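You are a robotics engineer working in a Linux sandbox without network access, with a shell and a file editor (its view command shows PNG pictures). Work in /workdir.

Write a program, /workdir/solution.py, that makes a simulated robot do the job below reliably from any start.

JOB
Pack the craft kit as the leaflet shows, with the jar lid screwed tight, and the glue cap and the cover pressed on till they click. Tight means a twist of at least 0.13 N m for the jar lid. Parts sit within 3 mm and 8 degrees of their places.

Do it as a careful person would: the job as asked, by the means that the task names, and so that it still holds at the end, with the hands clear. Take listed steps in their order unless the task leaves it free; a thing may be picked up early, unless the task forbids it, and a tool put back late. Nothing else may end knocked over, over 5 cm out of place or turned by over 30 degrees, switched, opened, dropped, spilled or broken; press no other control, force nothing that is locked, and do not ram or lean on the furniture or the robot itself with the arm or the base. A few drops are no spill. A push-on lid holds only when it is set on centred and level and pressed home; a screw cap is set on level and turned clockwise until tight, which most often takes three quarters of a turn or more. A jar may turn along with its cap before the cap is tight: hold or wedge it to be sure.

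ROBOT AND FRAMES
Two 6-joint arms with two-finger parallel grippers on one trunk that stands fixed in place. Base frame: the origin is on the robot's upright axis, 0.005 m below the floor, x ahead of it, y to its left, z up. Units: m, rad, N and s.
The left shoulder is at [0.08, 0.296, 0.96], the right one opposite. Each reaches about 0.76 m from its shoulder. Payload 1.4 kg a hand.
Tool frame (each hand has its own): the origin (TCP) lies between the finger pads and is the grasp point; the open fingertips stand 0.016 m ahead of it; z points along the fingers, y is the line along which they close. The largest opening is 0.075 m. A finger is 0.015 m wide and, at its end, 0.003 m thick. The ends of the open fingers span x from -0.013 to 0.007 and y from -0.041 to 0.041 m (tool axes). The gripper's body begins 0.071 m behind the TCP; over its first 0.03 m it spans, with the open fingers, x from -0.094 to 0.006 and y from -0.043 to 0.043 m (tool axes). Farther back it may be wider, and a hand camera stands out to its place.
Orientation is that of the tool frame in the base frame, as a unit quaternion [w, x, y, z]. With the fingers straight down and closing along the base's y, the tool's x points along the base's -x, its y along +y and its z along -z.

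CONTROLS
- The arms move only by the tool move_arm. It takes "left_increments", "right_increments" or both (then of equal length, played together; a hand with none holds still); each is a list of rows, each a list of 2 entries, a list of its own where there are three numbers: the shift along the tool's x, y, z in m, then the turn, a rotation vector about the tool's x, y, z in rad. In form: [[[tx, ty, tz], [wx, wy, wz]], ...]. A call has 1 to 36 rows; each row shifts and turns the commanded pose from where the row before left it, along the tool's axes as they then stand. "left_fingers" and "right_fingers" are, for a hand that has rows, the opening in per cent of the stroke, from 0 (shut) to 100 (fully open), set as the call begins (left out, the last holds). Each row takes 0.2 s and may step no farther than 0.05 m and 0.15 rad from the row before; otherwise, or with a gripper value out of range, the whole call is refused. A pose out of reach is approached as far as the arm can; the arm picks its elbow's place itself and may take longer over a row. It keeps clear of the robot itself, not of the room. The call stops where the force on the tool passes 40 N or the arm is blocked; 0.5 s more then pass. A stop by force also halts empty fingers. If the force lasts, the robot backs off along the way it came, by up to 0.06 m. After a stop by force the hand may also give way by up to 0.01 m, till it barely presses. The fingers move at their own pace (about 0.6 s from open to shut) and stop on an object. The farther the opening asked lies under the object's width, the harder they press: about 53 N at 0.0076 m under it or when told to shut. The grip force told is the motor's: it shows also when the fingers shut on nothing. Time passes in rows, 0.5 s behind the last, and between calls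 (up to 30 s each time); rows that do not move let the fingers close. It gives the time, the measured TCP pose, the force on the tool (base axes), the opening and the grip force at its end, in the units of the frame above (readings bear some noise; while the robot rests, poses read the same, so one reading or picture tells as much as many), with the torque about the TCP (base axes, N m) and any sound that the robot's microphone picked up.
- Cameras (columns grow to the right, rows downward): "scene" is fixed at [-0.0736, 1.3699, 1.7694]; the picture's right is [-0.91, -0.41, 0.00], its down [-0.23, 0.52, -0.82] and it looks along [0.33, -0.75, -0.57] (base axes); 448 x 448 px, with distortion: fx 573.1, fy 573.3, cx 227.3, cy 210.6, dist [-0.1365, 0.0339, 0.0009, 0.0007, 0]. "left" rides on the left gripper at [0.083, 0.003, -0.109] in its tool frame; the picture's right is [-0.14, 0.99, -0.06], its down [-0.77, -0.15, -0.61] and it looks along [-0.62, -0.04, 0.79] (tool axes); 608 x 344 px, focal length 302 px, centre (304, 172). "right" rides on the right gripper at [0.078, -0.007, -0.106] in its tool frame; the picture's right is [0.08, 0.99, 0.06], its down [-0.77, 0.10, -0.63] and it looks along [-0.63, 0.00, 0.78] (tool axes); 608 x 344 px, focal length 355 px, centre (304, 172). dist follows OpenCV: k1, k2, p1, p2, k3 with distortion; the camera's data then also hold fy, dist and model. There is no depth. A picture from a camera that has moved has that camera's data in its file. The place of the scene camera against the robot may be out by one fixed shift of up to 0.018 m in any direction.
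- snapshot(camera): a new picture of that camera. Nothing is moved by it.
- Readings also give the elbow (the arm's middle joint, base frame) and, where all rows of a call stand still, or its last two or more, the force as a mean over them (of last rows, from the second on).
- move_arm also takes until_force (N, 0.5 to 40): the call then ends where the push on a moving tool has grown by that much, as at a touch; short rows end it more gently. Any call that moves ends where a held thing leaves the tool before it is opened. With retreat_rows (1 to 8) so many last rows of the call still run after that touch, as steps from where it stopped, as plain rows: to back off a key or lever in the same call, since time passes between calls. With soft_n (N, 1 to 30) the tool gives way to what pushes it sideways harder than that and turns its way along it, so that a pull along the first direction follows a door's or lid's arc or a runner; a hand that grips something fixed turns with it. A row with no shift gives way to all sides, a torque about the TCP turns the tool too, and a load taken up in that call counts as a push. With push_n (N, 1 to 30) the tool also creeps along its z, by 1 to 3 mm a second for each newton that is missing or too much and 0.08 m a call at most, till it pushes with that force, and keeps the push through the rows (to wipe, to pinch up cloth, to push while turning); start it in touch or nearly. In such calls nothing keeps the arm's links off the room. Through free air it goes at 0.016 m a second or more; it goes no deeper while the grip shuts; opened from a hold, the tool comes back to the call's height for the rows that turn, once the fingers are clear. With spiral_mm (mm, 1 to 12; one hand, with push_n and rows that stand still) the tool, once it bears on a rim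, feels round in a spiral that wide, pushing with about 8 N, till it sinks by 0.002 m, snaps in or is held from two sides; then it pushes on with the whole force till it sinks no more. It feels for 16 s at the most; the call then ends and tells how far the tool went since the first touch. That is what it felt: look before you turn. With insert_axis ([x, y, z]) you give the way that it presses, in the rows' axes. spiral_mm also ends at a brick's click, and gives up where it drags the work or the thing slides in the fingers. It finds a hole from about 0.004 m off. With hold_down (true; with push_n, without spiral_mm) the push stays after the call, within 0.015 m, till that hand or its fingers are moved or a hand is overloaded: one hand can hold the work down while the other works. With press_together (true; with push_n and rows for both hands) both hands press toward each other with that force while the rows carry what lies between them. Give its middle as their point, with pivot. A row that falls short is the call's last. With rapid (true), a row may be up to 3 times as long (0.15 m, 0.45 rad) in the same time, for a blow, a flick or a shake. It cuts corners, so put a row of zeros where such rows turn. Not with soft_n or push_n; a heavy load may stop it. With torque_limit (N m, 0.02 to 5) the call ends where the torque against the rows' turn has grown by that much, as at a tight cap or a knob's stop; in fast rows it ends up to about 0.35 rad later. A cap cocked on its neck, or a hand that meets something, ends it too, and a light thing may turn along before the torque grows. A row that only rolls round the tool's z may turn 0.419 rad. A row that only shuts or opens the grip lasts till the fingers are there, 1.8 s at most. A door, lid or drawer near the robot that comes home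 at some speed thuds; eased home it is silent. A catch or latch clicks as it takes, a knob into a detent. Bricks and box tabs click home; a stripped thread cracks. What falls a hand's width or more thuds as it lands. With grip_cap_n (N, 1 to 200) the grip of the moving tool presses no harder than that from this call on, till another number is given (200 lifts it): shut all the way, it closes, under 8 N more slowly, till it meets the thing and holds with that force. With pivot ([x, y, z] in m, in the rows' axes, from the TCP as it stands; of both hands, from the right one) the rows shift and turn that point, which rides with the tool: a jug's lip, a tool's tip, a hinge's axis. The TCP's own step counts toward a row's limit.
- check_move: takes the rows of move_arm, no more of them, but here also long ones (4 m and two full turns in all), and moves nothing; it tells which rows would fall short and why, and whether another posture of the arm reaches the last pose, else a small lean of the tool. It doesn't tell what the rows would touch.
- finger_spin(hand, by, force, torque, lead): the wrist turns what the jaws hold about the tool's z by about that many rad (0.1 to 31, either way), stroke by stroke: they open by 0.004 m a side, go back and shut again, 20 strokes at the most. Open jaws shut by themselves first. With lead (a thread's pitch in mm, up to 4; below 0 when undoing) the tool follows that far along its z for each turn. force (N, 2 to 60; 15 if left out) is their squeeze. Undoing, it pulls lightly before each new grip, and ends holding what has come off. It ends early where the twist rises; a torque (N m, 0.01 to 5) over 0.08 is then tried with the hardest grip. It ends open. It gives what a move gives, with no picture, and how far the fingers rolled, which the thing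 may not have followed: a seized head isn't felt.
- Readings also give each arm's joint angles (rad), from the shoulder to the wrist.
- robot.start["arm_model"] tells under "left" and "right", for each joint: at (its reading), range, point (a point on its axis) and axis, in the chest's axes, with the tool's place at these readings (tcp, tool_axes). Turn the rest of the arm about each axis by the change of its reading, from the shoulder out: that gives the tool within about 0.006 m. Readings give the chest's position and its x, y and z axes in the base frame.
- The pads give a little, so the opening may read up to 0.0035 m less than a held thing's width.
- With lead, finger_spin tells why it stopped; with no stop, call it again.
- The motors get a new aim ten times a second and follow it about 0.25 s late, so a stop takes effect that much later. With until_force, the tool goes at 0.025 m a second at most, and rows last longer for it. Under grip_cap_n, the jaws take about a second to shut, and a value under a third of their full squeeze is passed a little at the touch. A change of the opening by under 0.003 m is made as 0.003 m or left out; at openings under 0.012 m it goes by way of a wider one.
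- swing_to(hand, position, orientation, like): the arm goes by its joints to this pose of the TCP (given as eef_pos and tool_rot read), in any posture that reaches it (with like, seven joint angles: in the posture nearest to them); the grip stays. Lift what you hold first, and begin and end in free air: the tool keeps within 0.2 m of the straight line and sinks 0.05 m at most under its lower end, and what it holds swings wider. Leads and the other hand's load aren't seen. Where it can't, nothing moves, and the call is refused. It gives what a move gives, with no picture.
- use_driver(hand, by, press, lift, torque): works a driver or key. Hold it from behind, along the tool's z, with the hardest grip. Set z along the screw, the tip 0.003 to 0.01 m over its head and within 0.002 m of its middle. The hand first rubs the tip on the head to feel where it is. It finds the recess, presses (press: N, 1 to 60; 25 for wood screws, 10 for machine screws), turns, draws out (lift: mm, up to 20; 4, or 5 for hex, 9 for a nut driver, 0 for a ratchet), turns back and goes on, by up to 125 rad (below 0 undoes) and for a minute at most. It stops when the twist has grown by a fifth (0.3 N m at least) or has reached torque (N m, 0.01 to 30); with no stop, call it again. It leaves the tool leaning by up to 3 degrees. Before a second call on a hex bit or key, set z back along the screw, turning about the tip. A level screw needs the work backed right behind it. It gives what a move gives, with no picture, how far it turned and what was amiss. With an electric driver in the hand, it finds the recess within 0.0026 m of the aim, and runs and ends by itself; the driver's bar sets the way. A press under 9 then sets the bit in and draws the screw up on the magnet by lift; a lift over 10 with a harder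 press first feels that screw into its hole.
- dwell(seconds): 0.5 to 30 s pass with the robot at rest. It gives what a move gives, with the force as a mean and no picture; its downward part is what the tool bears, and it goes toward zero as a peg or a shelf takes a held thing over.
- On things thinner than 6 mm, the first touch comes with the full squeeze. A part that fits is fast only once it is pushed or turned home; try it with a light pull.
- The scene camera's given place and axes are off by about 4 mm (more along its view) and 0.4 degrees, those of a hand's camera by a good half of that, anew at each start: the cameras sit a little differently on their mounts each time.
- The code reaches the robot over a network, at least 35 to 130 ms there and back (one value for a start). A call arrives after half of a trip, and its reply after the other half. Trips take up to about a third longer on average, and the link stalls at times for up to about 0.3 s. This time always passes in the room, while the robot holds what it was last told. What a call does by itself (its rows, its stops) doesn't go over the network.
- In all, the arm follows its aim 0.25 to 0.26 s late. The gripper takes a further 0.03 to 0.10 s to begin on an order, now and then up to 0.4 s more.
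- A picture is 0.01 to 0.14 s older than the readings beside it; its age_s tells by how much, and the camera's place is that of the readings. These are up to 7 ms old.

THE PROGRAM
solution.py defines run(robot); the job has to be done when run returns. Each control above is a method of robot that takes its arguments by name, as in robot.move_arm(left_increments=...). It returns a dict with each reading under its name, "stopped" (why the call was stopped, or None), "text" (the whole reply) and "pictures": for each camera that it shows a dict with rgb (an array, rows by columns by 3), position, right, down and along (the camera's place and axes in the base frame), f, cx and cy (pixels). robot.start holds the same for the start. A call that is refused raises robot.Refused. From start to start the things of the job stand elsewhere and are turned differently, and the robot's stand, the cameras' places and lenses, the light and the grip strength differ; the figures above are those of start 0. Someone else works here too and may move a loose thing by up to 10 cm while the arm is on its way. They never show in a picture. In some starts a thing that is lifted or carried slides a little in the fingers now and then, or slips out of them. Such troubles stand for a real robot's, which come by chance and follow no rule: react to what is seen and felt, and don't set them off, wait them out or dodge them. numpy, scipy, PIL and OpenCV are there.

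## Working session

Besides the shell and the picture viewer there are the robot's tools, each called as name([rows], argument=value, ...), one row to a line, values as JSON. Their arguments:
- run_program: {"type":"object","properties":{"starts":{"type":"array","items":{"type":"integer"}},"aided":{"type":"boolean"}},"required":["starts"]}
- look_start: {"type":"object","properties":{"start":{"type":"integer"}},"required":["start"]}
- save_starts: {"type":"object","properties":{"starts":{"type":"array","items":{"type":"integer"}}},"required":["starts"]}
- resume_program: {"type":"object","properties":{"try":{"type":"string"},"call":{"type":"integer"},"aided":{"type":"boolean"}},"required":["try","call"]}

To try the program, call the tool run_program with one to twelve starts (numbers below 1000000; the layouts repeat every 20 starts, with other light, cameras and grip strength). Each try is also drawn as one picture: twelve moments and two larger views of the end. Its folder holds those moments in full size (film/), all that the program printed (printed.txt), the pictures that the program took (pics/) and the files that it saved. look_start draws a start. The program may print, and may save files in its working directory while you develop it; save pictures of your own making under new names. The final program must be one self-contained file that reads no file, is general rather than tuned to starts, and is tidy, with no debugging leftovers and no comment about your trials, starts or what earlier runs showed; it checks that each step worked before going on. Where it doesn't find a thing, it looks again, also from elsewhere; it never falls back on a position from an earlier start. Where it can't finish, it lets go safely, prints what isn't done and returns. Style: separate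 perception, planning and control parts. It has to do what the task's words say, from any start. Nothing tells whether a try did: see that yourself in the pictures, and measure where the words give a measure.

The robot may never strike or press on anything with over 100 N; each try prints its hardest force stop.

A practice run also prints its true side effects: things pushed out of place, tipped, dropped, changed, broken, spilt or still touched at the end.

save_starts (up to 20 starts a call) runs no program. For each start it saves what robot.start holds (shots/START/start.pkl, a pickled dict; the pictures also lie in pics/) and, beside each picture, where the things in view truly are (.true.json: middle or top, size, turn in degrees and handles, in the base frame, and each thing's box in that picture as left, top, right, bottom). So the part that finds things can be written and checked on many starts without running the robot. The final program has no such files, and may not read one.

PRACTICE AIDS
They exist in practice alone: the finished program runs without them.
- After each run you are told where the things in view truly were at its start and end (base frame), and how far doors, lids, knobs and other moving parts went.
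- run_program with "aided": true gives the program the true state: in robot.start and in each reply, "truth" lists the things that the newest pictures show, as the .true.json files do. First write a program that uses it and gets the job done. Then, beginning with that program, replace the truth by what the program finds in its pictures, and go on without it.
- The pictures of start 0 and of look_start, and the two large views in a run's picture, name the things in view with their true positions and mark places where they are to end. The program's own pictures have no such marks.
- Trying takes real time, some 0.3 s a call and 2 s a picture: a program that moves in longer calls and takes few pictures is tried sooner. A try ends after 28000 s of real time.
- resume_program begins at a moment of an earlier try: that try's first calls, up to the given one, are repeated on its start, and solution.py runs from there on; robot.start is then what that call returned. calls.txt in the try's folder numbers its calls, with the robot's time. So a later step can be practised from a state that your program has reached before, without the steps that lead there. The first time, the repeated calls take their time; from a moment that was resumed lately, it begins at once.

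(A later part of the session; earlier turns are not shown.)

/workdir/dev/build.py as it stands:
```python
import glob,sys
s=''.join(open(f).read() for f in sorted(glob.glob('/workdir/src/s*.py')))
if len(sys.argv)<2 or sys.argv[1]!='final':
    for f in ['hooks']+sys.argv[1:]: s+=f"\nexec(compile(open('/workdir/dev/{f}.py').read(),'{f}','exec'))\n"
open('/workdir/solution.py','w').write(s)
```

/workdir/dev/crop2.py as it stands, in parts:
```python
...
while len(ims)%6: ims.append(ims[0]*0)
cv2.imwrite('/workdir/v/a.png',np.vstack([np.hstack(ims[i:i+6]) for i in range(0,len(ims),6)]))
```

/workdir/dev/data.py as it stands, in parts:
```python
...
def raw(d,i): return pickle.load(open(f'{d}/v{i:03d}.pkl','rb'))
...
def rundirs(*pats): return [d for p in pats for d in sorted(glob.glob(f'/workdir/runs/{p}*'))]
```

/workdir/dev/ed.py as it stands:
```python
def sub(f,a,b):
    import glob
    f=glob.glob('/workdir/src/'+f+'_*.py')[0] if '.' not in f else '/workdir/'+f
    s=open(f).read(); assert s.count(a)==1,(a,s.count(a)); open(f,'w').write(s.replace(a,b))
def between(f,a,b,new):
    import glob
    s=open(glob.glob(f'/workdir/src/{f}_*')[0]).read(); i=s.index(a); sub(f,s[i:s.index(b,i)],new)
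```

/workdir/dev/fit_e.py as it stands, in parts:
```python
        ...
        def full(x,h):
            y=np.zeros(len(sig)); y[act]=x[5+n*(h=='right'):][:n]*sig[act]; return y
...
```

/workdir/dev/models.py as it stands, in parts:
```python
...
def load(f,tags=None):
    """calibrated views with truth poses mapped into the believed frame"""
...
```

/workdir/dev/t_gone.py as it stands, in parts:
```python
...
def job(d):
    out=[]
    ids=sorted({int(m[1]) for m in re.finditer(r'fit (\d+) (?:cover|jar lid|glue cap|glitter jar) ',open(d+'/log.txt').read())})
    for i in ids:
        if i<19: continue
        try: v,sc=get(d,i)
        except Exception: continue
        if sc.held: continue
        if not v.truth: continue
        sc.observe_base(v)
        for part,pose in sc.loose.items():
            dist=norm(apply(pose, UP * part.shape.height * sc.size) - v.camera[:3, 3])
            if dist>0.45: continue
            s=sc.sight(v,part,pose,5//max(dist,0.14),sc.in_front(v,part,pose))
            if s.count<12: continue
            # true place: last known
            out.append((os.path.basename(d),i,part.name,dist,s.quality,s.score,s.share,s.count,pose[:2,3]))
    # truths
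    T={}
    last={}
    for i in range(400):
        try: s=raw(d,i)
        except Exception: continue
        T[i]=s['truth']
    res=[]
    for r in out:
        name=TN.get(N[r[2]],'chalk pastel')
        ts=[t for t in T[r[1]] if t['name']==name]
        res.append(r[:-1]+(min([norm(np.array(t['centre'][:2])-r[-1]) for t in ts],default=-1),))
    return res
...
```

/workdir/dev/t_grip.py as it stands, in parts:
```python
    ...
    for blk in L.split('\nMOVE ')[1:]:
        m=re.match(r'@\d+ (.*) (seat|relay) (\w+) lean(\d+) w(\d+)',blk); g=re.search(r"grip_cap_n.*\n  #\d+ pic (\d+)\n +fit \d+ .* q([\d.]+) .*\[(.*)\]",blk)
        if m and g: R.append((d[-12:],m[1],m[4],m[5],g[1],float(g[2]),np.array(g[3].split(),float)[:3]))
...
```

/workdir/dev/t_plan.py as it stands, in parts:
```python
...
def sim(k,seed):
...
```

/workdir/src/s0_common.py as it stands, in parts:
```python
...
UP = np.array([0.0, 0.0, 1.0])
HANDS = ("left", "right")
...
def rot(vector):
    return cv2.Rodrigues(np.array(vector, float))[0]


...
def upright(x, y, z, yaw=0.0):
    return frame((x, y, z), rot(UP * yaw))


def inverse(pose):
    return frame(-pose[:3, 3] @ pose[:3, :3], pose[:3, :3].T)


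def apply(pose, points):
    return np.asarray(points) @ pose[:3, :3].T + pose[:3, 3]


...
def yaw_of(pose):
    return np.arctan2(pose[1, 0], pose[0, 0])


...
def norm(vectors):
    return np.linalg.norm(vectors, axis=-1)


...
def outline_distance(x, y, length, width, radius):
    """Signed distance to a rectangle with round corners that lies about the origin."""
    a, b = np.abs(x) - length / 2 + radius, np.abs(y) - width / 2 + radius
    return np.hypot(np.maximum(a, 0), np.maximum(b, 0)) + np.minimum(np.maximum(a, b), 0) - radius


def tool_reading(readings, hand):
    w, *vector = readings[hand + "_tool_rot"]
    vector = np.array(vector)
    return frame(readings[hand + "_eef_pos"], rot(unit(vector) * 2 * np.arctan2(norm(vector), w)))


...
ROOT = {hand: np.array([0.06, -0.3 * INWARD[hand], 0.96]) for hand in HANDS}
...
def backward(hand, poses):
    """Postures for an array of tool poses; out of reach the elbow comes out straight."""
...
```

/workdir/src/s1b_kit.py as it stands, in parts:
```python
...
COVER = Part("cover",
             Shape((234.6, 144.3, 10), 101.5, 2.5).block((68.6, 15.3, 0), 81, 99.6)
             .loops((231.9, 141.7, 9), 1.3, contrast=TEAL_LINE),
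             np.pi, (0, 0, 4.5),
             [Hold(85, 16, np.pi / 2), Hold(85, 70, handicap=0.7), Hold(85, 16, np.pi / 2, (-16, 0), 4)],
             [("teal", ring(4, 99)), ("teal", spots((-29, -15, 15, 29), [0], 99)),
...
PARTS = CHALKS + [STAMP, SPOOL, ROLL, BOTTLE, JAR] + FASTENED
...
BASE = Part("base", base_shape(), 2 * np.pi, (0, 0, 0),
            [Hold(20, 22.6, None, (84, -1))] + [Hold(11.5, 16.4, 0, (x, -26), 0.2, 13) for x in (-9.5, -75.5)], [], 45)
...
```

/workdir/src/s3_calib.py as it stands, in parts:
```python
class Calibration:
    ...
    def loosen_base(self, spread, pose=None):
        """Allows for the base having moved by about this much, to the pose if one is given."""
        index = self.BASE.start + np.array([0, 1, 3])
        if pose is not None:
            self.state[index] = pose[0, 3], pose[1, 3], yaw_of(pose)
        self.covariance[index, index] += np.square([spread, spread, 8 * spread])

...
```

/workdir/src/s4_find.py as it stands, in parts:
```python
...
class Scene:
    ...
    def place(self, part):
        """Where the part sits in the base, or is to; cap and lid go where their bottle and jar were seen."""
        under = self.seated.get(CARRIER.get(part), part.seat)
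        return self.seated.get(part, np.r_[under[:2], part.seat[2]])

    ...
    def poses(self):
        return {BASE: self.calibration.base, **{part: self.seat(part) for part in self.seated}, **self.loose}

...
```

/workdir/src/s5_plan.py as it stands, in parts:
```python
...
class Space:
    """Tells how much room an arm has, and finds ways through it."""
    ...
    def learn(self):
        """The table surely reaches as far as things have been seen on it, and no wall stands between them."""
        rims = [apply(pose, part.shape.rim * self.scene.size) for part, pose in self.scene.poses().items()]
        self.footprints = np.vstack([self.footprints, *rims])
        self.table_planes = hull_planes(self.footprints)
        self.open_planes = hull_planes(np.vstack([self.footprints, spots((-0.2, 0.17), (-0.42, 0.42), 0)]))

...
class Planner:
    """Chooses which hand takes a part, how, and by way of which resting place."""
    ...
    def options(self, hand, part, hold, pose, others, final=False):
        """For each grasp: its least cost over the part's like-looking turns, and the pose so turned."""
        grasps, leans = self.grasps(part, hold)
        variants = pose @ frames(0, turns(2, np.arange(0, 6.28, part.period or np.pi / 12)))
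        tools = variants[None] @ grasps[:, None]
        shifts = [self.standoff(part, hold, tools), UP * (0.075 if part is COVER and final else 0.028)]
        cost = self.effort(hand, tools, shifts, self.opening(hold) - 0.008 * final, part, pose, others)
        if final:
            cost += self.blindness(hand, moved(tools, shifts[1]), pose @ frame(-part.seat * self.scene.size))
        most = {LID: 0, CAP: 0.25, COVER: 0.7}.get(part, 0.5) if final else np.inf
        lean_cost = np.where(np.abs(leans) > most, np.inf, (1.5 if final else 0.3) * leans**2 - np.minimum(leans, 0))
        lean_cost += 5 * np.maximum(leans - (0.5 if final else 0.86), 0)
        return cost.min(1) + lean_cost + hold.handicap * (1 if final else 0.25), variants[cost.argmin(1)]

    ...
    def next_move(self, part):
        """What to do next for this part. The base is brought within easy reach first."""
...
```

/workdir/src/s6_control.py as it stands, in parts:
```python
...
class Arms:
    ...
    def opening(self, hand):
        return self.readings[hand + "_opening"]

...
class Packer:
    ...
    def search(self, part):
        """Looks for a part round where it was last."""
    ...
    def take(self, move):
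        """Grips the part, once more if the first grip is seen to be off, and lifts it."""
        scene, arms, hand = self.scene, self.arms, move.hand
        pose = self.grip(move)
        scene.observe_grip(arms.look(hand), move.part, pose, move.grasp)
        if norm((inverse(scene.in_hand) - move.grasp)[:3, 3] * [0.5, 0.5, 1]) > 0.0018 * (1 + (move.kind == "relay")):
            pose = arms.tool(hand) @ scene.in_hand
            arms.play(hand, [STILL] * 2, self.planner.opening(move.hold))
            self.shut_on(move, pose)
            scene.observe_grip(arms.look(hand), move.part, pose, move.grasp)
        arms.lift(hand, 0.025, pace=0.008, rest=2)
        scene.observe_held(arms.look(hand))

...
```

```bash
cd /workdir/dev; cat > e_.py <<'E'
from ed import *
sub('s6','''        """Grips the part, once more if the first grip is seen to be off, and lifts it."""''','''        """Grips the part, once more if the first grip is seen to be too far off for seating it, and lifts it."""''')
sub('s6','''        if norm((inverse(scene.in_hand) - move.grasp)[:3, 3] * [0.5, 0.5, 1]) > 0.0018 * (1 + (move.kind == "relay")):''','''        if move.kind == "seat" and norm((inverse(scene.in_hand) - move.grasp)[:3, 3] * [0.5, 0.5, 1]) > 0.0018:''')
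E
python e_.py; W=150 ./ctx 040_start161 205,302 "xx" | grep -v "^ fit" | tail -60
```

```text
 #110 move l n2 t189.8 [510.8 239.5 770.5] F [-0.7 1.3 2.6] Mz -0.02 o 0.0298 
 #112 move l n8 t192.4 [512.2 237.4 755. ] F [-1.9 -0.4 1.8] Mz -0.04 o 0.0298 uf 
 #113 move l n3 t194.4 [512.6 237. 755. ] F [ 0.2 -0.1 2.5] Mz 0.02 o 0.0133 {'grip_cap_n': 25} 
 #115 move l n8 t196.7 [512.1 237.1 779.5] F [ 0.2 0.6 -2. ] Mz -0.01 o 0.0133 
 #117 move l n17 t200.9 [459.2 -69.9 799. ] F [ 0.6 -0.3 1.1] Mz -0.03 o 0.0133 
 gauge [-11.4 -1.5 24.2 0.5 -0.4 -2. ] TRUE [-2.2 14.3] z[27.5 43.5] tilt1 yaw-182.0
 #119 move l n7 t203.2 [471.5 -68.8 784.7] F [-3.2 2.2 1. ] Mz 0.02 o 0.0133 uf 
 #120 move l n2 t204.2 [471.1 -67.9 784. ] F [-4.8 4.9 0.8] Mz 0.0 o 0.0133 uf 
 gauge [-4.9 -0.2 8.4 0.1 0.6 -0. ] TRUE [-0.8 7.2] z[11.5 27.5] tilt2 yaw-180.0
 #122 move l n2 t205.5 [473.8 -66.2 782. ] F [ 6.4 -6.2 -1.3] Mz -0.01 o 0.0133 uf 
 #123 move l n2 t206.6 [478.9 -70. 790.7] F [-6. 4.4 0.4] Mz 0.03 o 0.0133 uf 
 #124 move l n2 t207.5 [475.5 -67.6 783.9] F [-0.3 0.7 -1.5] Mz 0.03 o 0.0133 uf 
 #125 move l n2 t208.5 [475.4 -67.4 784.3] F [ 2.1 -2.7 -2. ] Mz -0.03 o 0.0133 uf 
 gauge [-2. 0. 7.7 -0.1 0.4 -0.1] TRUE [-1.1 4.2] z[10.5 26.5] tilt2 yaw-180.0
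 #127 move l n2 t209.8 [477.5 -67.2 788. ] F [-4.7 3.7 0.4] Mz -0.03 o 0.0133 uf 
 #128 move l n2 t210.7 [476.1 -66.8 782.7] F [ 5.7 -5.2 -1.3] Mz 0.01 o 0.0133 uf 
 #129 move l n2 t211.8 [478. -68.1 786.4] F [ 0. -0.7 -1.8] Mz 0.03 o 0.0133 uf 
 #130 move l n2 t212.7 [477.7 -67.6 787.7] F [ 3.7 -2.8 0.2] Mz 0.01 o 0.0133 uf 
 gauge [-1.9 -1.6 13.9 -0.7 0.7 0.1] TRUE [-1.3 2.2] z[13.5 29.5] tilt2 yaw-180.0
 #132 move l n2 t214.0 [478.4 -66.5 783. ] F [ 5.9 -4.1 -0.6] Mz -0.01 o 0.0133 uf 
 #133 move l n2 t215.0 [480.6 -66. 784.7] F [-3.6 3.5 -0.1] Mz 0.01 o 0.0133 uf 
 #134 move l n2 t216.0 [478.7 -66.3 781.8] F [ 5.2 -3.9 -0.9] Mz 0.01 o 0.0133 uf 
 #135 move l n2 t217.0 [480.1 -66.9 784.3] F [-2.2 2.4 0.3] Mz 0.02 o 0.0133 uf 
 gauge [ 1.9 -0.1 11.4 -0.1 -0.2 0.1] TRUE [ 0.5 -1. ] z[11.5 26.5] tilt0 yaw-180.0
 #137 move l n2 t218.3 [476.7 -66.1 781. ] F [ 4.4 -4.8 -1. ] Mz -0.02 o 0.0133 uf 
 #138 move l n2 t219.3 [477.5 -65.2 780.2] F [ 5.6 -5.2 -1. ] Mz 0.04 o 0.0133 uf 
 #139 move l n2 t220.3 [480. -68.3 786.5] F [-4.5 4.1 -0.3] Mz -0.04 o 0.0133 uf 
 #140 move l n2 t221.3 [478.2 -67. 780. ] F [ 5.5 -4.9 0.8] Mz -0.03 o 0.0133 uf 
 gauge [0.1 1. 5.9 0.2 0.2 0.1] TRUE [0.5 0. ] z[ 6.5 20.5] tilt1 yaw-180.0
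 #142 move l n2 t222.6 [480.4 -69.9 790.3] F [-4.6 4.5 0.5] Mz 0.01 o 0.0133 uf 
 #143 move l n5 t224.2 [475.9 -66. 779.9] F [ 3.1 -1.9 -0.4] Mz 0.0 o 0.0133 uf 
 #144 move l n2 t225.2 [476.7 -66.5 781.1] F [ 4.8 -4.2 -1.4] Mz -0.01 o 0.0133 uf 
 #145 move l n2 t226.2 [477.5 -68.1 785.7] F [ 3.8 -4.1 -0.7] Mz 0.01 o 0.0133 uf 
 gauge [ 1. -0.1 12.1 -0.1 -0.3 0. ] TRUE [-0.4 0.1] z[12.5 26.5] tilt0 yaw-180.0
 #147 move l n2 t227.4 [477.5 -68.2 784. ] F [-3.5 4. 0.6] Mz -0.03 o 0.0133 uf 
 #148 move l n2 t228.4 [478.6 -68.7 785.3] F [-4.9 4.1 -0.2] Mz 0.0 o 0.0133 uf 
 #149 move l n2 t229.4 [477.4 -68.7 784.8] F [ 0.2 -1.2 0.6] Mz 0.0 o 0.0133 uf 
 #150 move l n2 t230.4 [474.9 -66.9 779.5] F [ 6.2 -5.5 -1.2] Mz 0.01 o 0.0133 uf 
SETBACK the orange chalk can't be lined up
 #151 move l n7 t232.3 [474.9 -65. 808.3] F [-2.2 2. -0.1] Mz -0.03 o 0.0133 
 #152 move l n17 t236.4 [514.7 241.2 780.6] F [-1.1 -0.2 0.7] Mz 0.07 o 0.0133 
```

```bash
cd /workdir/dev; cat > t_.py <<'E'
from data import *
rows=[]
for d in rundirs('028','029','031','040'):
    t=open(d+'/log.txt').read()
    for blk in re.split(r'\n(?=MOVE)',t)[1:]:
        head=blk.split('\n')[0]
        if ' seat ' not in head or ' gauge ' not in blk or 'cover' in head: continue
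        a=blk.index(' gauge '); b=blk.rindex(' gauge ')
        pic=int(re.findall(r'pic (\d+)',blk[:b])[-1])
        s=raw(d,pic); j=backward(s['cam'],tool_reading(s['st'],s['cam']))
        rows.append((j[2],blk[a:b].count(' move '),blk.count(' gauge '),blk.count('gaugeS'),'SETB' in blk,int(re.search(r'lean(\d+)',head)[1])))
R=np.array(rows,float)
for lo,hi in ((0,0.15),(0.15,0.25),(0.25,0.35),(0.35,0.45),(0.45,0.6),(0.6,0.8),(0.8,1.2),(1.2,3)):
    A=R[(R[:,0]>=lo)&(R[:,0]<hi)]
    if len(A): print(lo,hi,len(A),A[:,1:].mean(0).round(2),A[:,1].max())
for l in np.unique(R[:,5]):
    A=R[R[:,5]==l]; print('lean',l,len(A),A[:,:5].mean(0).round(2))
E
python t_.py
```

```text
0.25 0.35 3 [13.67  5.33  0.67  0.33 11.67] 22.0
0.35 0.45 7 [6.57 3.43 1.   0.   8.  ] 16.0
0.45 0.6 50 [4.68 2.82 1.08 0.   3.1 ] 19.0
0.6 0.8 60 [5.18 2.97 1.02 0.02 8.13] 19.0
0.8 1.2 148 [4.41 2.82 1.05 0.01 2.43] 18.0
1.2 3 192 [3.93 2.78 1.07 0.02 9.02] 32.0
lean 0.0 275 [1.06 4.17 2.8  1.04 0.01]
lean 7.0 54 [0.87 4.13 2.76 1.06 0.  ]
lean 9.0 10 [0.98 5.   3.   1.2  0.  ]
lean 14.0 47 [1.23 5.49 3.06 1.04 0.02]
lean 17.0 4 [1.02 7.5  3.75 1.   0.  ]
lean 21.0 43 [1.29 4.81 2.88 1.05 0.  ]
lean 27.0 27 [1.55 4.56 2.96 1.19 0.07]
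```

```bash
cd /workdir/dev; cat > e_.py <<'E'
from ed import *
sub('s5','''self.opening(hold) - 0.008 * final, part, pose, others)''','''self.opening(hold) - 0.008 * final, part, pose, others,
                           reserve=0.3 if final else 0.15)''')
E
python e_.py; python build.py; cat t_plan.py; ls ../shots | wc -l
```

```text
from models import *
import sys,time
L=pickle.load(open('/workdir/dev/layouts.pkl','rb'))
def setup(k,seed=0):
    D=L[k]; sc=Scene(); C=sc.calibration; b=D['kit base']; z=b['foot_top_z'][0]; rng=np.random.default_rng(seed*20+k)
    if seed: C.state[:30]+=rng.normal(size=30)*np.sqrt(np.diag(C.covariance))[:30]*np.r_[([.8]*6+[.1]*6)*2,[.5]*6]
    C.state[C.BASE]=*b['centre'][:2],z,np.radians(b['yaw']); C.state[C.SCALE]=b['size'][0]/.24; o=rng.permutation(4)
    for n,t in D.items():
        p=CHALKS[o[int(n[5])]] if n.startswith('chalk') else TN.get(n)
        if p and p is not BASE: sc.loose[p]=upright(*t['centre'][:2],z,np.radians(t.get('yaw') or 0))
    C.mounts=pickle.load(open("/workdir/runs/029_start127/state_514.pkl","rb"))["mounts"]
    sp=Space(sc); sp.learn(); return sc,sp,Planner(sc,sp)
def sim(k,seed):
    sc,sp,pl=setup(k,seed); C=sc.calibration; t0=time.time(); out=[]; Q={h:parked(h) for h in HANDS}
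    def do(m):
        a,b=m.start@m.grasp,m.goal@m.grasp; sh=0
        if m.hold:
            _,sh=sp.route(m.hand,Q[m.hand],C.joints_for(m.hand,moved(a,pl.standoff(m.part,m.hold,a))),pl.opening(m.hold))
            if m.part is not BASE:
                sc.loose.pop(m.part); up=UP*(0.075 if m.part is COVER and (m.kind=='seat') else .035)
                sh=max(sh,sp.route(m.hand,C.joints_for(m.hand,moved(a,UP*.035)),C.joints_for(m.hand,moved(b,up)),m.hold.width*sc.size,sc.hull(m.part,inverse(m.grasp)))[1])
        for h in HANDS: Q[h]=parked(h)
        Q[m.hand]=C.joints_for(m.hand,moved(b,UP*.04))
        out.append(f"{''.join(w[:2] for w in m.part.name.split())}{'!' if (m.kind=='seat') else '>' if m.hold else '~'}{m.hand[0]}{np.arccos(min(1,-m.grasp[2,2]))*57:.0f}{'e' if m.hold and m.hold.width>60 else ''}"+(f":{m.cost:.0f}" if m.cost>2.5 else '')+(f"[{sh*1000:.0f}]" if sh>.004 else ''))
        if m.part is BASE: C.loosen_base(0,m.goal)
        elif (m.kind=='seat'): sc.seated[m.part]=sc.place(m.part); sc.fast.add(m.part)
        else: sc.loose[m.part]=m.goal
    for p in PARTS:
        for i in range(14 if p is PARTS[0] else 9):
            m=pl.next_move(p)
            if m: do(m)
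            if not m or m.kind=='seat': break
        if p not in sc.seated: out.append('FAIL '+p.name)
        if p is LID and not pl.stroke(): out.append('NOSTROKE')
    out=[o for o in out if '!' not in o or ':' in o or '[' in o or o[:2]=='co']
    print(k,f'{time.time()-t0:.0f}s',len(out)-1,' '.join(out),flush=True)
if __name__=='__main__':
    for k in eval(sys.argv[1]): sim(k%20,k//20)
34
```

```bash
cd /workdir; cat src/s1b_kit.py
```

```text
def ring(radius, z, arc=None):
    """Points round the axis; with arc, only that many rad to each side of the x axis."""
    angles = np.linspace(-arc, arc, 4) if arc else np.arange(8) * np.pi / 4
    return np.c_[radius * np.cos(angles), radius * np.sin(angles), z + 0 * angles]


def spots(xs, ys, z):
    return np.array([(x, y, z) for x in xs for y in ys], float)


class Hold(NamedTuple):
    """A place to grip: the fingertips' height, the width, the direction across it (None: any), a handicap."""

    height: float
    width: float
    across: float | None = 0.0
    at: tuple = (0, 0)
    handicap: float = 0.0
    room: float = 16


class Part:
    """A kind of thing in the kit.

    period: the turn after which it looks the same (0 if round). seat: its place in the base.
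    patches: (colour, points) that tell it from the others; a round part's x axis faces the camera.
    squeeze: the grip force for it. entry: how far over its seat it begins to engage.
    """

    def __init__(self, name, shape, period, seat, holds, patches, squeeze=25, entry=7):
        self.name, self.shape, self.period, self.holds, self.patches = name, shape, period, holds, patches
        self.seat, self.squeeze, self.entry = np.array(seat, float), squeeze, entry


def turned_like(part, pose, model):
    """Of the poses in which the part looks the same, the one nearest to the model."""
    turn = yaw_of(inverse(pose) @ model)
    return pose @ upright(0, 0, 0, turn - wrap(turn, part.period) if part.period else turn)


def chalk(colour, x):
    shape = Shape((15, 66, 0), 15).block((15, 65.9, 0), 0.65, 14.6)
    for y in (-12.3, 12.3):
        shape.lines((-7.55, y, 1), (-7.55, y, 15.1), (7.55, y, 15.1), (7.55, y, 1))
    return Part(colour + " chalk", shape, np.pi, (x, -26, 10),
                [Hold(8.3, 15), Hold(8.3, 66, np.pi / 2, handicap=0.6), Hold(7.5, 15, at=(0, 20), handicap=2)],
                [("black", ring(4, 15)), (colour, spots((-3, 3), (18, 28), 15)),
                 (colour, spots((-3, 3), (-18, -28), 15)), ("not black", ring(24, 7))])


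CHALKS = [chalk(colour, -92 + 33 * i) for i, colour in enumerate(("orange", "yellow", "grey", "pink"))]
STAMP = Part("stamp",
             Shape((30, 30, 0), 27).block((29.9, 29.9, 0), 4.4, 26.7)
             .loops(disc(5.66), 27.5, contrast=DARKER).loops(disc(10.13), 27.5, contrast=DARK_LINE),
             np.pi / 2, (45, -40, 10), [Hold(10.5, 30)],
             [("ink", ring(1.5, 27)), ("wood", ring(12, 27))])
SPOOL = Part("spool",
             Shape(disc(17), 42).cone(16.1, 4, 16.1, 38, contrast=REDDER).cone(17, 38, 17, 41.6)
             .loops(disc(17), 0.1, 41.8).loops(disc(16.1), 4.2, contrast=REDDER)
             .loops(disc(17), 37.9, contrast=LESS_RED).loops(disc(5), 41.6, contrast=DARKER),
             0, (40, 41, 17), [Hold(16, 34)],
             [("yarn", ring(16, 22, 0.8)), ("pale wood", ring(11, 42)), ("not black", ring(16, 22, 0.8))], entry=24)
ROLL = Part("sticker roll",
            Shape(disc(21), 20).cone(20.9, 0, 20.9, 19.9).loops(disc(20.9), 0.1, 19.9).pocket(disc(12.3), 1, 19.4),
            0, (84, -1, 17), [Hold(4.5, 42)],
            [("white", ring(16.5, 20)), ("shade", ring(4, 20))], entry=12)
BOTTLE = Part("glue bottle",
              Shape(disc(13), 60).cone(13.1, 0, 13.1, 39).cone(13.1, 39, 11, 43.6)
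              .cone(5.6, 45, 5.6, 50).cone(5.6, 50, 2.1, 60).loops(disc(13.1), 1)
              .loops(disc(13.1), 10.7, contrast=DARKER).loops(disc(13.1), 15.6, contrast=LIGHTER)
              .loops(disc(11), 43.6).loops(disc(5.6), 44.8).loops(disc(2.1), 60),
              0, (-85, 40, 10), [Hold(17, 26)],
              [("blue", ring(13, 13, 0.8)), ("label", ring(13, 37, 0.8)), ("white", ring(8, 45))], squeeze=18)
JAR = Part("glitter jar",
           Shape(disc(18), 43).cone(17.9, 0, 17.9, 32, opaque=False).cone(16.8, 2, 16.8, 30, contrast=GOLDEN)
           .loops(disc(17.8), 0).loops(disc(16.8), 1.9, 30, contrast=GOLDEN).loops(disc(15.4), 42.3),
           0, (-22, 40, 10), [Hold(14, 36)],
           [("glitter", ring(11, 30.6)), ("dim glitter", ring(16.8, 16, 0.8)), ("clear", ring(-15.4, 38, 0.6))])
CAP = Part("glue cap",
           Shape(disc(8.8), 20).cone(8.5, 0, 6.9, 20).loops(disc(8.5), 0.1).loops(disc(6.9), 20),
           0, (-85, 40, 54.6), [Hold(5, 17)],
           [("red", ring(3, 20)), ("red", ring(8, 10, 0.5)),
            ("not red", np.vstack([spots([0], (-16, 16), 10), (-15, 0, 20), (15, 0, 0)]))], entry=16)
LID = Part("jar lid",
           Shape(disc(18.5), 11).cone(18.4, 0, 18.4, 10.7).loops(disc(18.4), 0.8).loops(disc(18.2), 10.7),
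           0, (-22, 40, 45), [Hold(2.5, 37)],
           [("black", ring(13, 11)), ("not black", ring(29, 5))], entry=8.5)
HANDLE = Shape((70, 16, 0), 101.5).block((68.6, 15.3, 0), 81, 99.6)
HANDLE_HULL = np.vstack([spots((-35, 35), (-8, 8), z) for z in (81, 100)])
COVER = Part("cover",
             Shape((234.6, 144.3, 10), 101.5, 2.5).block((68.6, 15.3, 0), 81, 99.6)
             .loops((231.9, 141.7, 9), 1.3, contrast=TEAL_LINE),
             np.pi, (0, 0, 4.5),
             [Hold(85, 16, np.pi / 2), Hold(85, 70, handicap=0.7), Hold(85, 16, np.pi / 2, (-16, 0), 4)],
             [("teal", ring(4, 99)), ("teal", spots((-29, -15, 15, 29), [0], 99)),
              ("not teal", spots((-50, 0, 50), (-30, 30), 92))], squeeze=45, entry=12.5)
CARRIER = {CAP: BOTTLE, LID: JAR}
FASTENED = [CAP, LID, COVER]
PARTS = CHALKS + [STAMP, SPOOL, ROLL, BOTTLE, JAR] + FASTENED


def base_shape():
    shape = Shape((240, 150, 12.5), 41, 3).block((240, 150, 12.5), 0, 4.5).block((226.4, 136.2, 6.5), 4.5, 17)
    for part in CHALKS + [STAMP, BOTTLE, JAR]:
        shape.pocket(part.shape.outline + [1.6, 1.6, 0 if part.period else 0.8], 10, 15.8, part.seat[:2])
    for part in CHALKS:
        shape.loops((12.2, 56.4, 0), 10, at=part.seat[:2])
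    for part, radius, top in ((SPOOL, 3.8, 40), (ROLL, 11.3, 28.2)):
        shape.cone(radius, 17, radius, top, part.seat[:2]).loops(disc(radius), 17, top, at=part.seat[:2])
    return shape


BASE = Part("base", base_shape(), 2 * np.pi, (0, 0, 0),
            [Hold(20, 22.6, None, (84, -1))] + [Hold(11.5, 16.4, 0, (x, -26), 0.2, 13) for x in (-9.5, -75.5)], [], 45)
BY_THE_ROLL = Hold(21.5, 42, None, (84, -1))  # for the base, once the roll covers its hub
FINGERTIP = [(-26.8, 0, -10), (-6.6, 0, 16), (5.3, 0, 16), (5.3, 2.7, 16), (5.3, 7.8, -12)]

# Colours as (middle, spread) of the tones that View.tones gives.
TABLE_TONE = (0.07, -0.18, 5.0)
PALETTE = {
    "teal": ((-0.75, 0.12, -0.33), (0.19, 0.16, 0.35)), "black": ((-0.03, 0.14, -1.1), (0.08, 0.13, 0.23)),
    "orange": ((0.55, -0.3, -0.26), (0.11, 0.19, 0.25)), "yellow": ((0.08, -0.78, -0.13), (0.09, 0.22, 0.25)),
    "grey": ((-0.08, 0.22, -0.2), (0.05, 0.08, 0.2)), "pink": ((0.5, 0.45, -0.11), (0.13, 0.13, 0.22)),
    "ink": ((0.02, 0.0, -1.0), (0.12, 0.18, 0.24)), "wood": ((0.11, -0.15, -0.12), (0.06, 0.1, 0.18)),
    "yarn": ((0.65, -0.17, -0.56), (0.12, 0.23, 0.35)), "pale wood": ((0.11, -0.11, -0.03), (0.06, 0.1, 0.2)),
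    "white": ((-0.06, 0.14, 0.18), (0.04, 0.07, 0.18)), "shade": ((-0.04, 0.08, -1.05), (0.08, 0.13, 0.38)),
    "blue": ((-0.1, 0.3, -0.85), (0.15, 0.2, 0.33)), "label": ((-0.02, 0.05, -0.02), (0.05, 0.09, 0.27)),
    "red": ((0.83, -0.06, -0.77), (0.18, 0.32, 0.4)), "clear": ((-0.03, 0.1, 0.09), (0.04, 0.06, 0.17)),
    "glitter": ((0.04, -0.1, -0.09), (0.045, 0.085, 0.17)), "dim glitter": ((0.05, -0.07, -0.39), (0.045, 0.09, 0.25)),
}
```

```bash
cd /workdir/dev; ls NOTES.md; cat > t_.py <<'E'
from models import *
L=pickle.load(open('/workdir/dev/layouts.pkl','rb'))
ims=[]
for k in range(20):
    im=np.full((260,400,3),255,np.uint8); P=lambda p:(int(200-p[1]*280),int(285-p[0]*280))
    for h in HANDS:
        for r in (0.49,0.7): cv2.circle(im,P(ROOT[h]),int(r*280),(220,220,220),1)
    for n,t in L[k].items():
        c=np.array(t['centre']); s=np.array(t['size']); R=rot(UP*np.radians(t.get('yaw') or 0))
        q=np.array([P(c+R@(s*[a,b,0]/2)) for a,b in ((1,1),(1,-1),(-1,-1),(-1,1))],np.int32)
        cv2.polylines(im,[q],True,(0,128,0) if 'base' in n else (255,0,0) if 'cover' in n else (0,0,255) if n in('glue bottle','glitter jar') else (0,0,0),1)
    cv2.putText(im,str(k),(5,20),0,0.6,(0,0,0)); cv2.rectangle(im,(0,0),(399,259),(0,0,0)); ims.append(im)
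cv2.imwrite('/workdir/v/a.png',np.vstack([np.hstack(ims[i:i+4]) for i in range(0,20,4)]))
print(list(L[0]))
import collections
S=collections.defaultdict(list)
for k in range(20):
    for n,t in L[k].items(): S[n].append(np.array(t['size'])/L[k]['kit base']['size'][0]*240)
for n in S: print(n,len(S[n]),np.min(S[n],0).round(),np.max(S[n],0).round())
E
python t_.py
```

```text
NOTES.md
['kit base', 'chalk0', 'chalk1', 'chalk2', 'chalk3', 'glue bottle', 'glitter jar', 'yarn spool', 'sticker roll', 'stamp block', 'bottle cap', 'jar lid', 'kit cover', 'venus ball', 'saturn ball', 'jupiter ball', 'leaflet']
kit base 20 [240. 149.  41.] [240. 151.  42.]
chalk0 20 [14. 65. 14.] [15. 66. 15.]
chalk1 20 [14. 65. 14.] [15. 66. 15.]
chalk2 20 [14. 65. 14.] [15. 66. 15.]
chalk3 20 [14. 65. 14.] [15. 66. 15.]
glue bottle 20 [26. 26. 59.] [26. 26. 60.]
glitter jar 20 [35. 35. 43.] [37. 37. 44.]
yarn spool 20 [34. 34. 42.] [34. 34. 43.]
sticker roll 20 [42. 42. 19.] [43. 43. 20.]
stamp block 20 [29. 29. 27.] [31. 31. 27.]
bottle cap 20 [17. 17. 19.] [18. 18. 20.]
jar lid 20 [37. 37. 10.] [37. 37. 11.]
kit cover 20 [234. 144. 101.] [235. 145. 102.]
venus ball 9 [28. 28. 27.] [30. 30. 29.]
saturn ball 10 [44. 44. 35.] [47. 47. 38.]
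jupiter ball 4 [47. 47. 46.] [48. 48. 47.]
leaflet 7 [413. 189. 260.] [478. 219. 302.]
neptune ball 8 [33. 33. 32.] [36. 36. 34.]
mercury ball 1 [25. 25. 23.] [25. 25. 23.]
earth ball 1 [31. 31. 30.] [31. 31. 30.]
```

View /workdir/v/a.png

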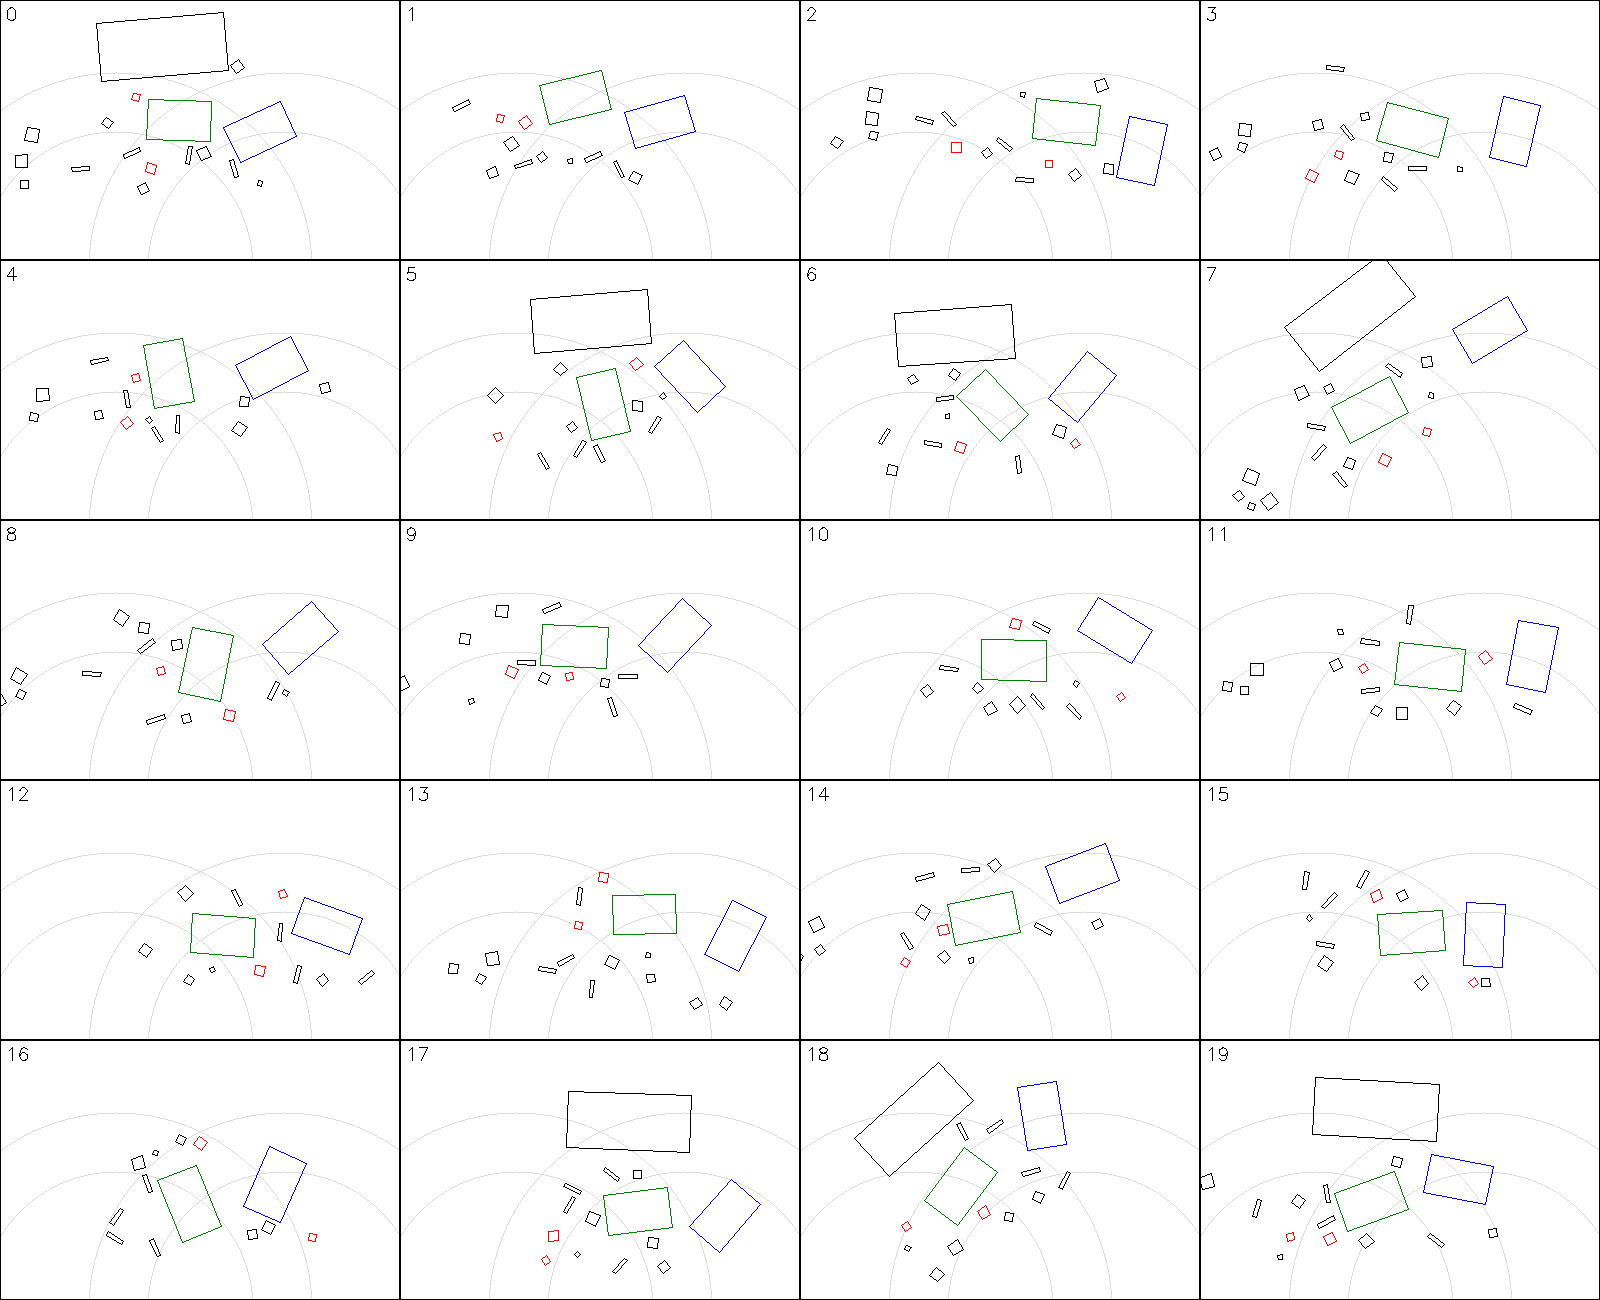

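```bash
cd /workdir/dev; cat > t_syn.py <<'E'
import t_plan
from t_plan import *
def gap(a,pa,b,pb,size):
    def one(a,pa,b,pb):
        r=apply(inverse(pb)@pa,np.vstack([a.shape.rim,a.shape.rim*.5])*size)/size
        return outline_distance(r[:,0],r[:,1],*b.shape.outline).min()
    return min(one(a,pa,b,pb),one(b,pb,a,pa))
base_setup=t_plan.setup
def setup(k,seed=0):
    sc,sp,pl=base_setup(k,seed); C=sc.calibration; rng=np.random.default_rng(seed*20+k+999)
    old=sc.poses(); small=[p for p in sc.loose if p is not COVER]
    while 1:
        perm=dict(zip(small,rng.permutation(small))); perm[BASE]=BASE; perm[COVER]=COVER; new={}; g=rng.normal(size=2)*[.012,.03]
        for p in [BASE,COVER]+small:
            for n in range(60):
                xy=old[perm[p]][:2,3]+g+rng.normal(size=2)*(.012+.001*n)
                q=upright(*xy,old[p][2,3],yaw_of(old[p])+rng.normal()*.25+np.pi*rng.integers(2) if p is BASE else rng.uniform(0,6.28))
                if min(norm(xy-ROOT[h][:2]) for h in HANDS)<0.745 and all(gap(p,q,o,at,sc.size)>15 for o,at in new.items()): new[p]=q; break
        if len(new)==13: break
    C.loosen_base(0,new.pop(BASE)); sc.loose=new
    sp=Space(sc); sp.learn(); return sc,sp,Planner(sc,sp)
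t_plan.setup=setup
if __name__=='__main__':
    for k in eval(sys.argv[1]): print(k,end=': '); sim(k%20,k//20)
E
export OMP_NUM_THREADS=1 OPENBLAS_NUM_THREADS=1; (timeout 570 python t_syn.py "range(20,80,2)" > syn_a.txt 2>&1 &  timeout 570 python t_syn.py "range(21,80,2)" > syn_b.txt 2>&1; wait); cat syn_a.txt syn_b.txt | cut -c1-260
```

```text
20: 0 30s 9 orch>r7 glja>l0 glbo>r0 ba>l21 grch~r58:8 co>r49e:4 grch~r57:5 grch>r34e stro>l34:3 co!l27
22: 2 6s 6 ba>r14 grch>l40e pich>r40 st>l0 stro>l34 glja>r44 co!r7
24: 4 7s 5 glja>r7 ba>l14 glca>l34 jali>l0 co>r27e co!r7
26: 6 5s 2 jali>r0 ba>l7 co!r7
28: 8 6s 3 jali>r0 ba>r0 grch>l34e co!r21e
30: 10 7s 6 orch>r0 sp>r14 glbo>r7 ba>r14 pich>r49 glja>r34 co!r27
32: 12 4s 2 ba>r0 glca>r40 co!r7
34: 14 13s 7 orch>r7 ba>l7 pich>l34 stro>l44 jali~l57:5 jali>l34 co>r40 co!r21
36: 16 6s 3 ba>l0 grch>l49e:3 st>r44 co!r7
38: 18 78s 8 st>l0 glca>l0 ba>l7 yech>l44 FAIL pink chalk jali~l55:5 jali>l34 co>r57e:4 co!l7
40: 0 47s 15 jali>l0 sp>l0 glbo>l14 ba>l34 stro~r66:10 stro~r66:8 co>r21e stro~r63:6 stro~r50:6 stro~r46:6 stro~r41:6 stro~r36:7 co>r49e:3 FAIL sticker roll glca>l44:4 co!l27
42: 2 24s 9 jali>r7 ba>r27 yech~r41:5 yech>r40 grch~r55:5 grch>r34 pich>l40e:3 st>l7 glbo>l34 co!r7
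44: 4 8s 6 glca>r14 ba>l21 orch>l0 glja>l34 jali>l27 co>r34e co!r14
46: 6 6s 3 yech>l0 sp>l0 ba>l14 co!r21e
48: 8 7s 6 glca>r0 ba>r0 orch>l27 yech>l34e grch>l34 glbo>l21 co!r27
50: 10 7s 6 ba>r21 grch>l40 stro>r34 glca>r40 jali>r44 co>r49:3 co!r14
52: 12 5s 2 ba>r14 sp>l44 co!r14
54: 14 8s 5 stro>l0 ba>l0 orch>l49e:3 sp>l40 co>r34 co!r21
56: 16 5s 3 sp>l49 glja>r40 glca>l34 co!r14
58: 18 19s 9 grch>l0 glja>l0 ba>l21 orch~l50:5 orch>r40 st>l49 stro>l34:4 co~r59:6 co>r57e:5 co!l14
60: 0 25s 10 stro>l7 glja>l14 ba>l14 co>r57e:8 grch~r64:6 grch~r46:5 grch>r34 pich~l36:8 pich~l32:7 co>l34 co!l7
62: 2 12s 9 jali>r0 sp>r7 ba>r21 grch>l21 st~r57:5 st>r34 glbo>l14 glja>r44 glca>l34 co!r14
64: 4 5s 3 jali>l0 ba>l7 pich>l40e co!r21
66: 6 5s 3 pich>r0 ba>l7 jali>l27 co!r14
68: 8 5s 3 yech>r0 ba>r27 st>l34 co!r21
70: 10 5s 3 ba>l14 grch>r40e pich>r34e co!r27
72: 12 5s 3 ba>r0 grch>l0 st>r49 co!r0
74: 14 38s 12 st>l0 ba>l0 jali>l44 glca>l44 glja>l0 co>r40:4 co>r21e:4 co>r21e:4 co>r21e:4 co>r21e:4 co>r21e:4 FAIL glue bottle co!r26
76: 16 6s 4 ba>l0 orch>l40 grch>l44 jali>l27 co!r7
78: 18 69s 9 orch>l0 glbo>l0 ba>l14 pich>l17e:3 FAIL stamp glca~l55:5 glca>l34 jali>l44 co>r57:4 co!r14
21: 1 7s 5 pich>l14 stro>l14 jali>l14 ba>l40 glbo>l34 co!r27
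23: 3 10s 8 grch>r7 orch>r14 stro>r0 ba>r14 st~l62:6 st>l40 sp>l27 jali>l7 co!r0
25: 5 7s 5 sp>l0 ba>r27 stro!r14[6] glca>r27 jali>l40 co!r21
27: 7 9s 7 st>l7 ba>l0 yech>l26:3 grch>l40 glbo>r34 co~r64:6 co>r57e:4 co!l7
29: 9 13s 11 yech>l0 stro>l0 glbo>l0 ba>l21 orch>l44 pich>l34 sp~l62:5 sp>l34 glca>r0 co>r34:4 co>l34 co!l7
31: 11 12s 4 ba>l21 stro~r59:5 stro>r34 glca>l34 co!r14
33: 13 7s 4 jali>r0 ba>r0 yech>l44e sp>l7 co!r7
35: 15 7s 5 grch>l0 ba>r0 orch>l34 st>r40 glca>l44 co!r0
37: 17 6s 4 grch>l0 ba>r0 pich>r26:3 glca>l40 co!r0
39: 19 5s 2 stro>l0 ba>l0 co!r0
41: 1 12s 6 pich>l0 glca>l0 ba~l36:5 jali>l0 ba>l40 glbo>l34 co!r34
43: 3 10s 10 orch>l0 glja>l7 st>r0 glbo>l0 ba>r14 ba>r0 grch>l34e glca~l64:8 glca>l44 jali>l14 co!r21
45: 5 6s 4 glbo>r0 ba>r0 stro>l44 glca>r27 co!r21
47: 7 9s 7 glja>l0 ba>l7 glbo>r40 jali>l34 co~r58:6 co~r55:6 co>r57e:5 co!l7
49: 9 7s 6 grch>l0 glja>l0 st>l0 ba>l21 orch>l44 yech>l40e co!r27
51: 11 6s 4 yech>l27 grch>r40 stro>r49 jali>l0 co!r14
53: 13 6s 4 pich>r0 ba>r0 stro>r44 glja>r40 co!r7
55: 15 12s 5 stro>l0 ba>r7 orch>r44 grch>l40e:3 st~l46:5 co!r7
57: 17 17s 2 orch~r18:5 jali>r26 co!r0
59: 19 5s 3 jali>l7 ba>l7 pich>r40 co!r7
61: 1 7s 4 yech>r0 orch>r0 st>l0 ba>l27 co!r14
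63: 3 7s 4 jali>r7 glca>l0 ba>l21 glbo>l49 co!r7
65: 5 6s 5 orch>r0 ba>r0 glbo>l34 glca>l44 co>r27e co!r0
67: 7 9s 6 glbo>l0 ba>r7 stro>r34 glca>r40 co~r62:6 co>r44e:3 co!l0
69: 9 9s 7 jali>r0 sp>l0 st>l0 glbo>l0 ba>l14 stro>l44 glja>l44 co!r27
71: 11 15s 5 pich>r0 ba>r21 yech>l21e:3 jali~r57:5 jali>r34 co!r21
73: 13 6s 4 ba>r14 grch>r26 stro>r40 glbo>r40 co!r7
75: 15 5s 3 ba>r0 sp>l40 glbo>l44 co!r14
77: 17 6s 4 ba>r7 st>l17 glca>l26:4 jali!r0[5] co!r0
79: 19 6s 3 glja>l7 ba>l14 sp>l40 co!r14
```

```bash
cd /workdir/dev; cat > t_syn2.py <<'E'
from t_syn import *
import t_plan
def draw(sc,sp,m=None,label=''):
    im=np.full((420,600,3),255,np.uint8); P=lambda p:(int(300-p[1]*450),int(470-p[0]*450))
    for h in HANDS:
        for r in (0.49,0.7): cv2.circle(im,P(ROOT[h]),int(r*450),(220,220,220),1)
    h=sp.footprints[ConvexHull(sp.footprints[:,:2]).vertices]; cv2.polylines(im,[np.array([P(p) for p in h],np.int32)],True,(150,220,255),1)
    for p,at in sc.poses().items():
        q=cv2.convexHull(np.array([P(x) for x in apply(at,p.shape.rim*sc.size)],np.int32))
        cv2.polylines(im,[q],True,(0,128,0) if p is BASE else (255,0,0) if p is COVER else (0,0,0),1)
        if p in sc.loose: cv2.putText(im,p.name[:2]+p.name.split()[-1][:2],P(at[:3,3]+[0,-.025,0]),0,0.4,(0,0,200))
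    cv2.putText(im,label,(5,20),0,0.6,(0,0,0)); cv2.rectangle(im,(0,0),(599,419),(0,0,0)); return im
def upto(k,part):
    sc,sp,pl=setup(k%20,k//20)
    for p in PARTS:
        if p is part and sc.seated: break
        for i in range(14):
            m=pl.next_move(p)
            if not m: break
            play(sc,m)
            if m.kind=='seat': break
    return sc,sp,pl
def play(sc,m):
    if m.part is BASE: sc.calibration.loosen_base(0,m.goal)
    elif m.kind=='seat': sc.loose.pop(m.part); sc.seated[m.part]=sc.place(m.part); sc.fast.add(m.part)
    else: sc.loose[m.part]=m.goal
def desc(m): return m and f"{m.part.name} {m.kind} {m.hand} lean{np.degrees(np.arccos(min(1,-m.grasp[2,2]))):.0f} c{m.cost:.1f} {np.round(m.start[:2,3]*1000)} {np.round(m.goal[:2,3]*1000)}"
if __name__=='__main__':
    ims=[]
    for k,part in eval(sys.argv[1]):
        sc,sp,pl=upto(k,part); ims.append(draw(sc,sp,label=f'{k} {part.name}'))
        print(k,[round(norm((sc.loose[part][:3,3]-ROOT[h])[:2]),3) for h in HANDS],sc.calibration.table)
    while len(ims)%2: ims.append(ims[0]*0)
    cv2.imwrite('/workdir/v/a.png',np.vstack([np.hstack(ims[i:i+2]) for i in range(0,len(ims),2)]))
E
python t_syn2.py "[(38,CHALKS[3]),(40,ROLL),(74,BOTTLE),(78,STAMP)]"
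```

```text
38 [np.float64(0.096), np.float64(0.585)] 0.744
40 [np.float64(0.848), np.float64(0.738)] 0.745
74 [np.float64(0.699), np.float64(0.731)] 0.743
78 [np.float64(0.127), np.float64(0.519)] 0.744
```

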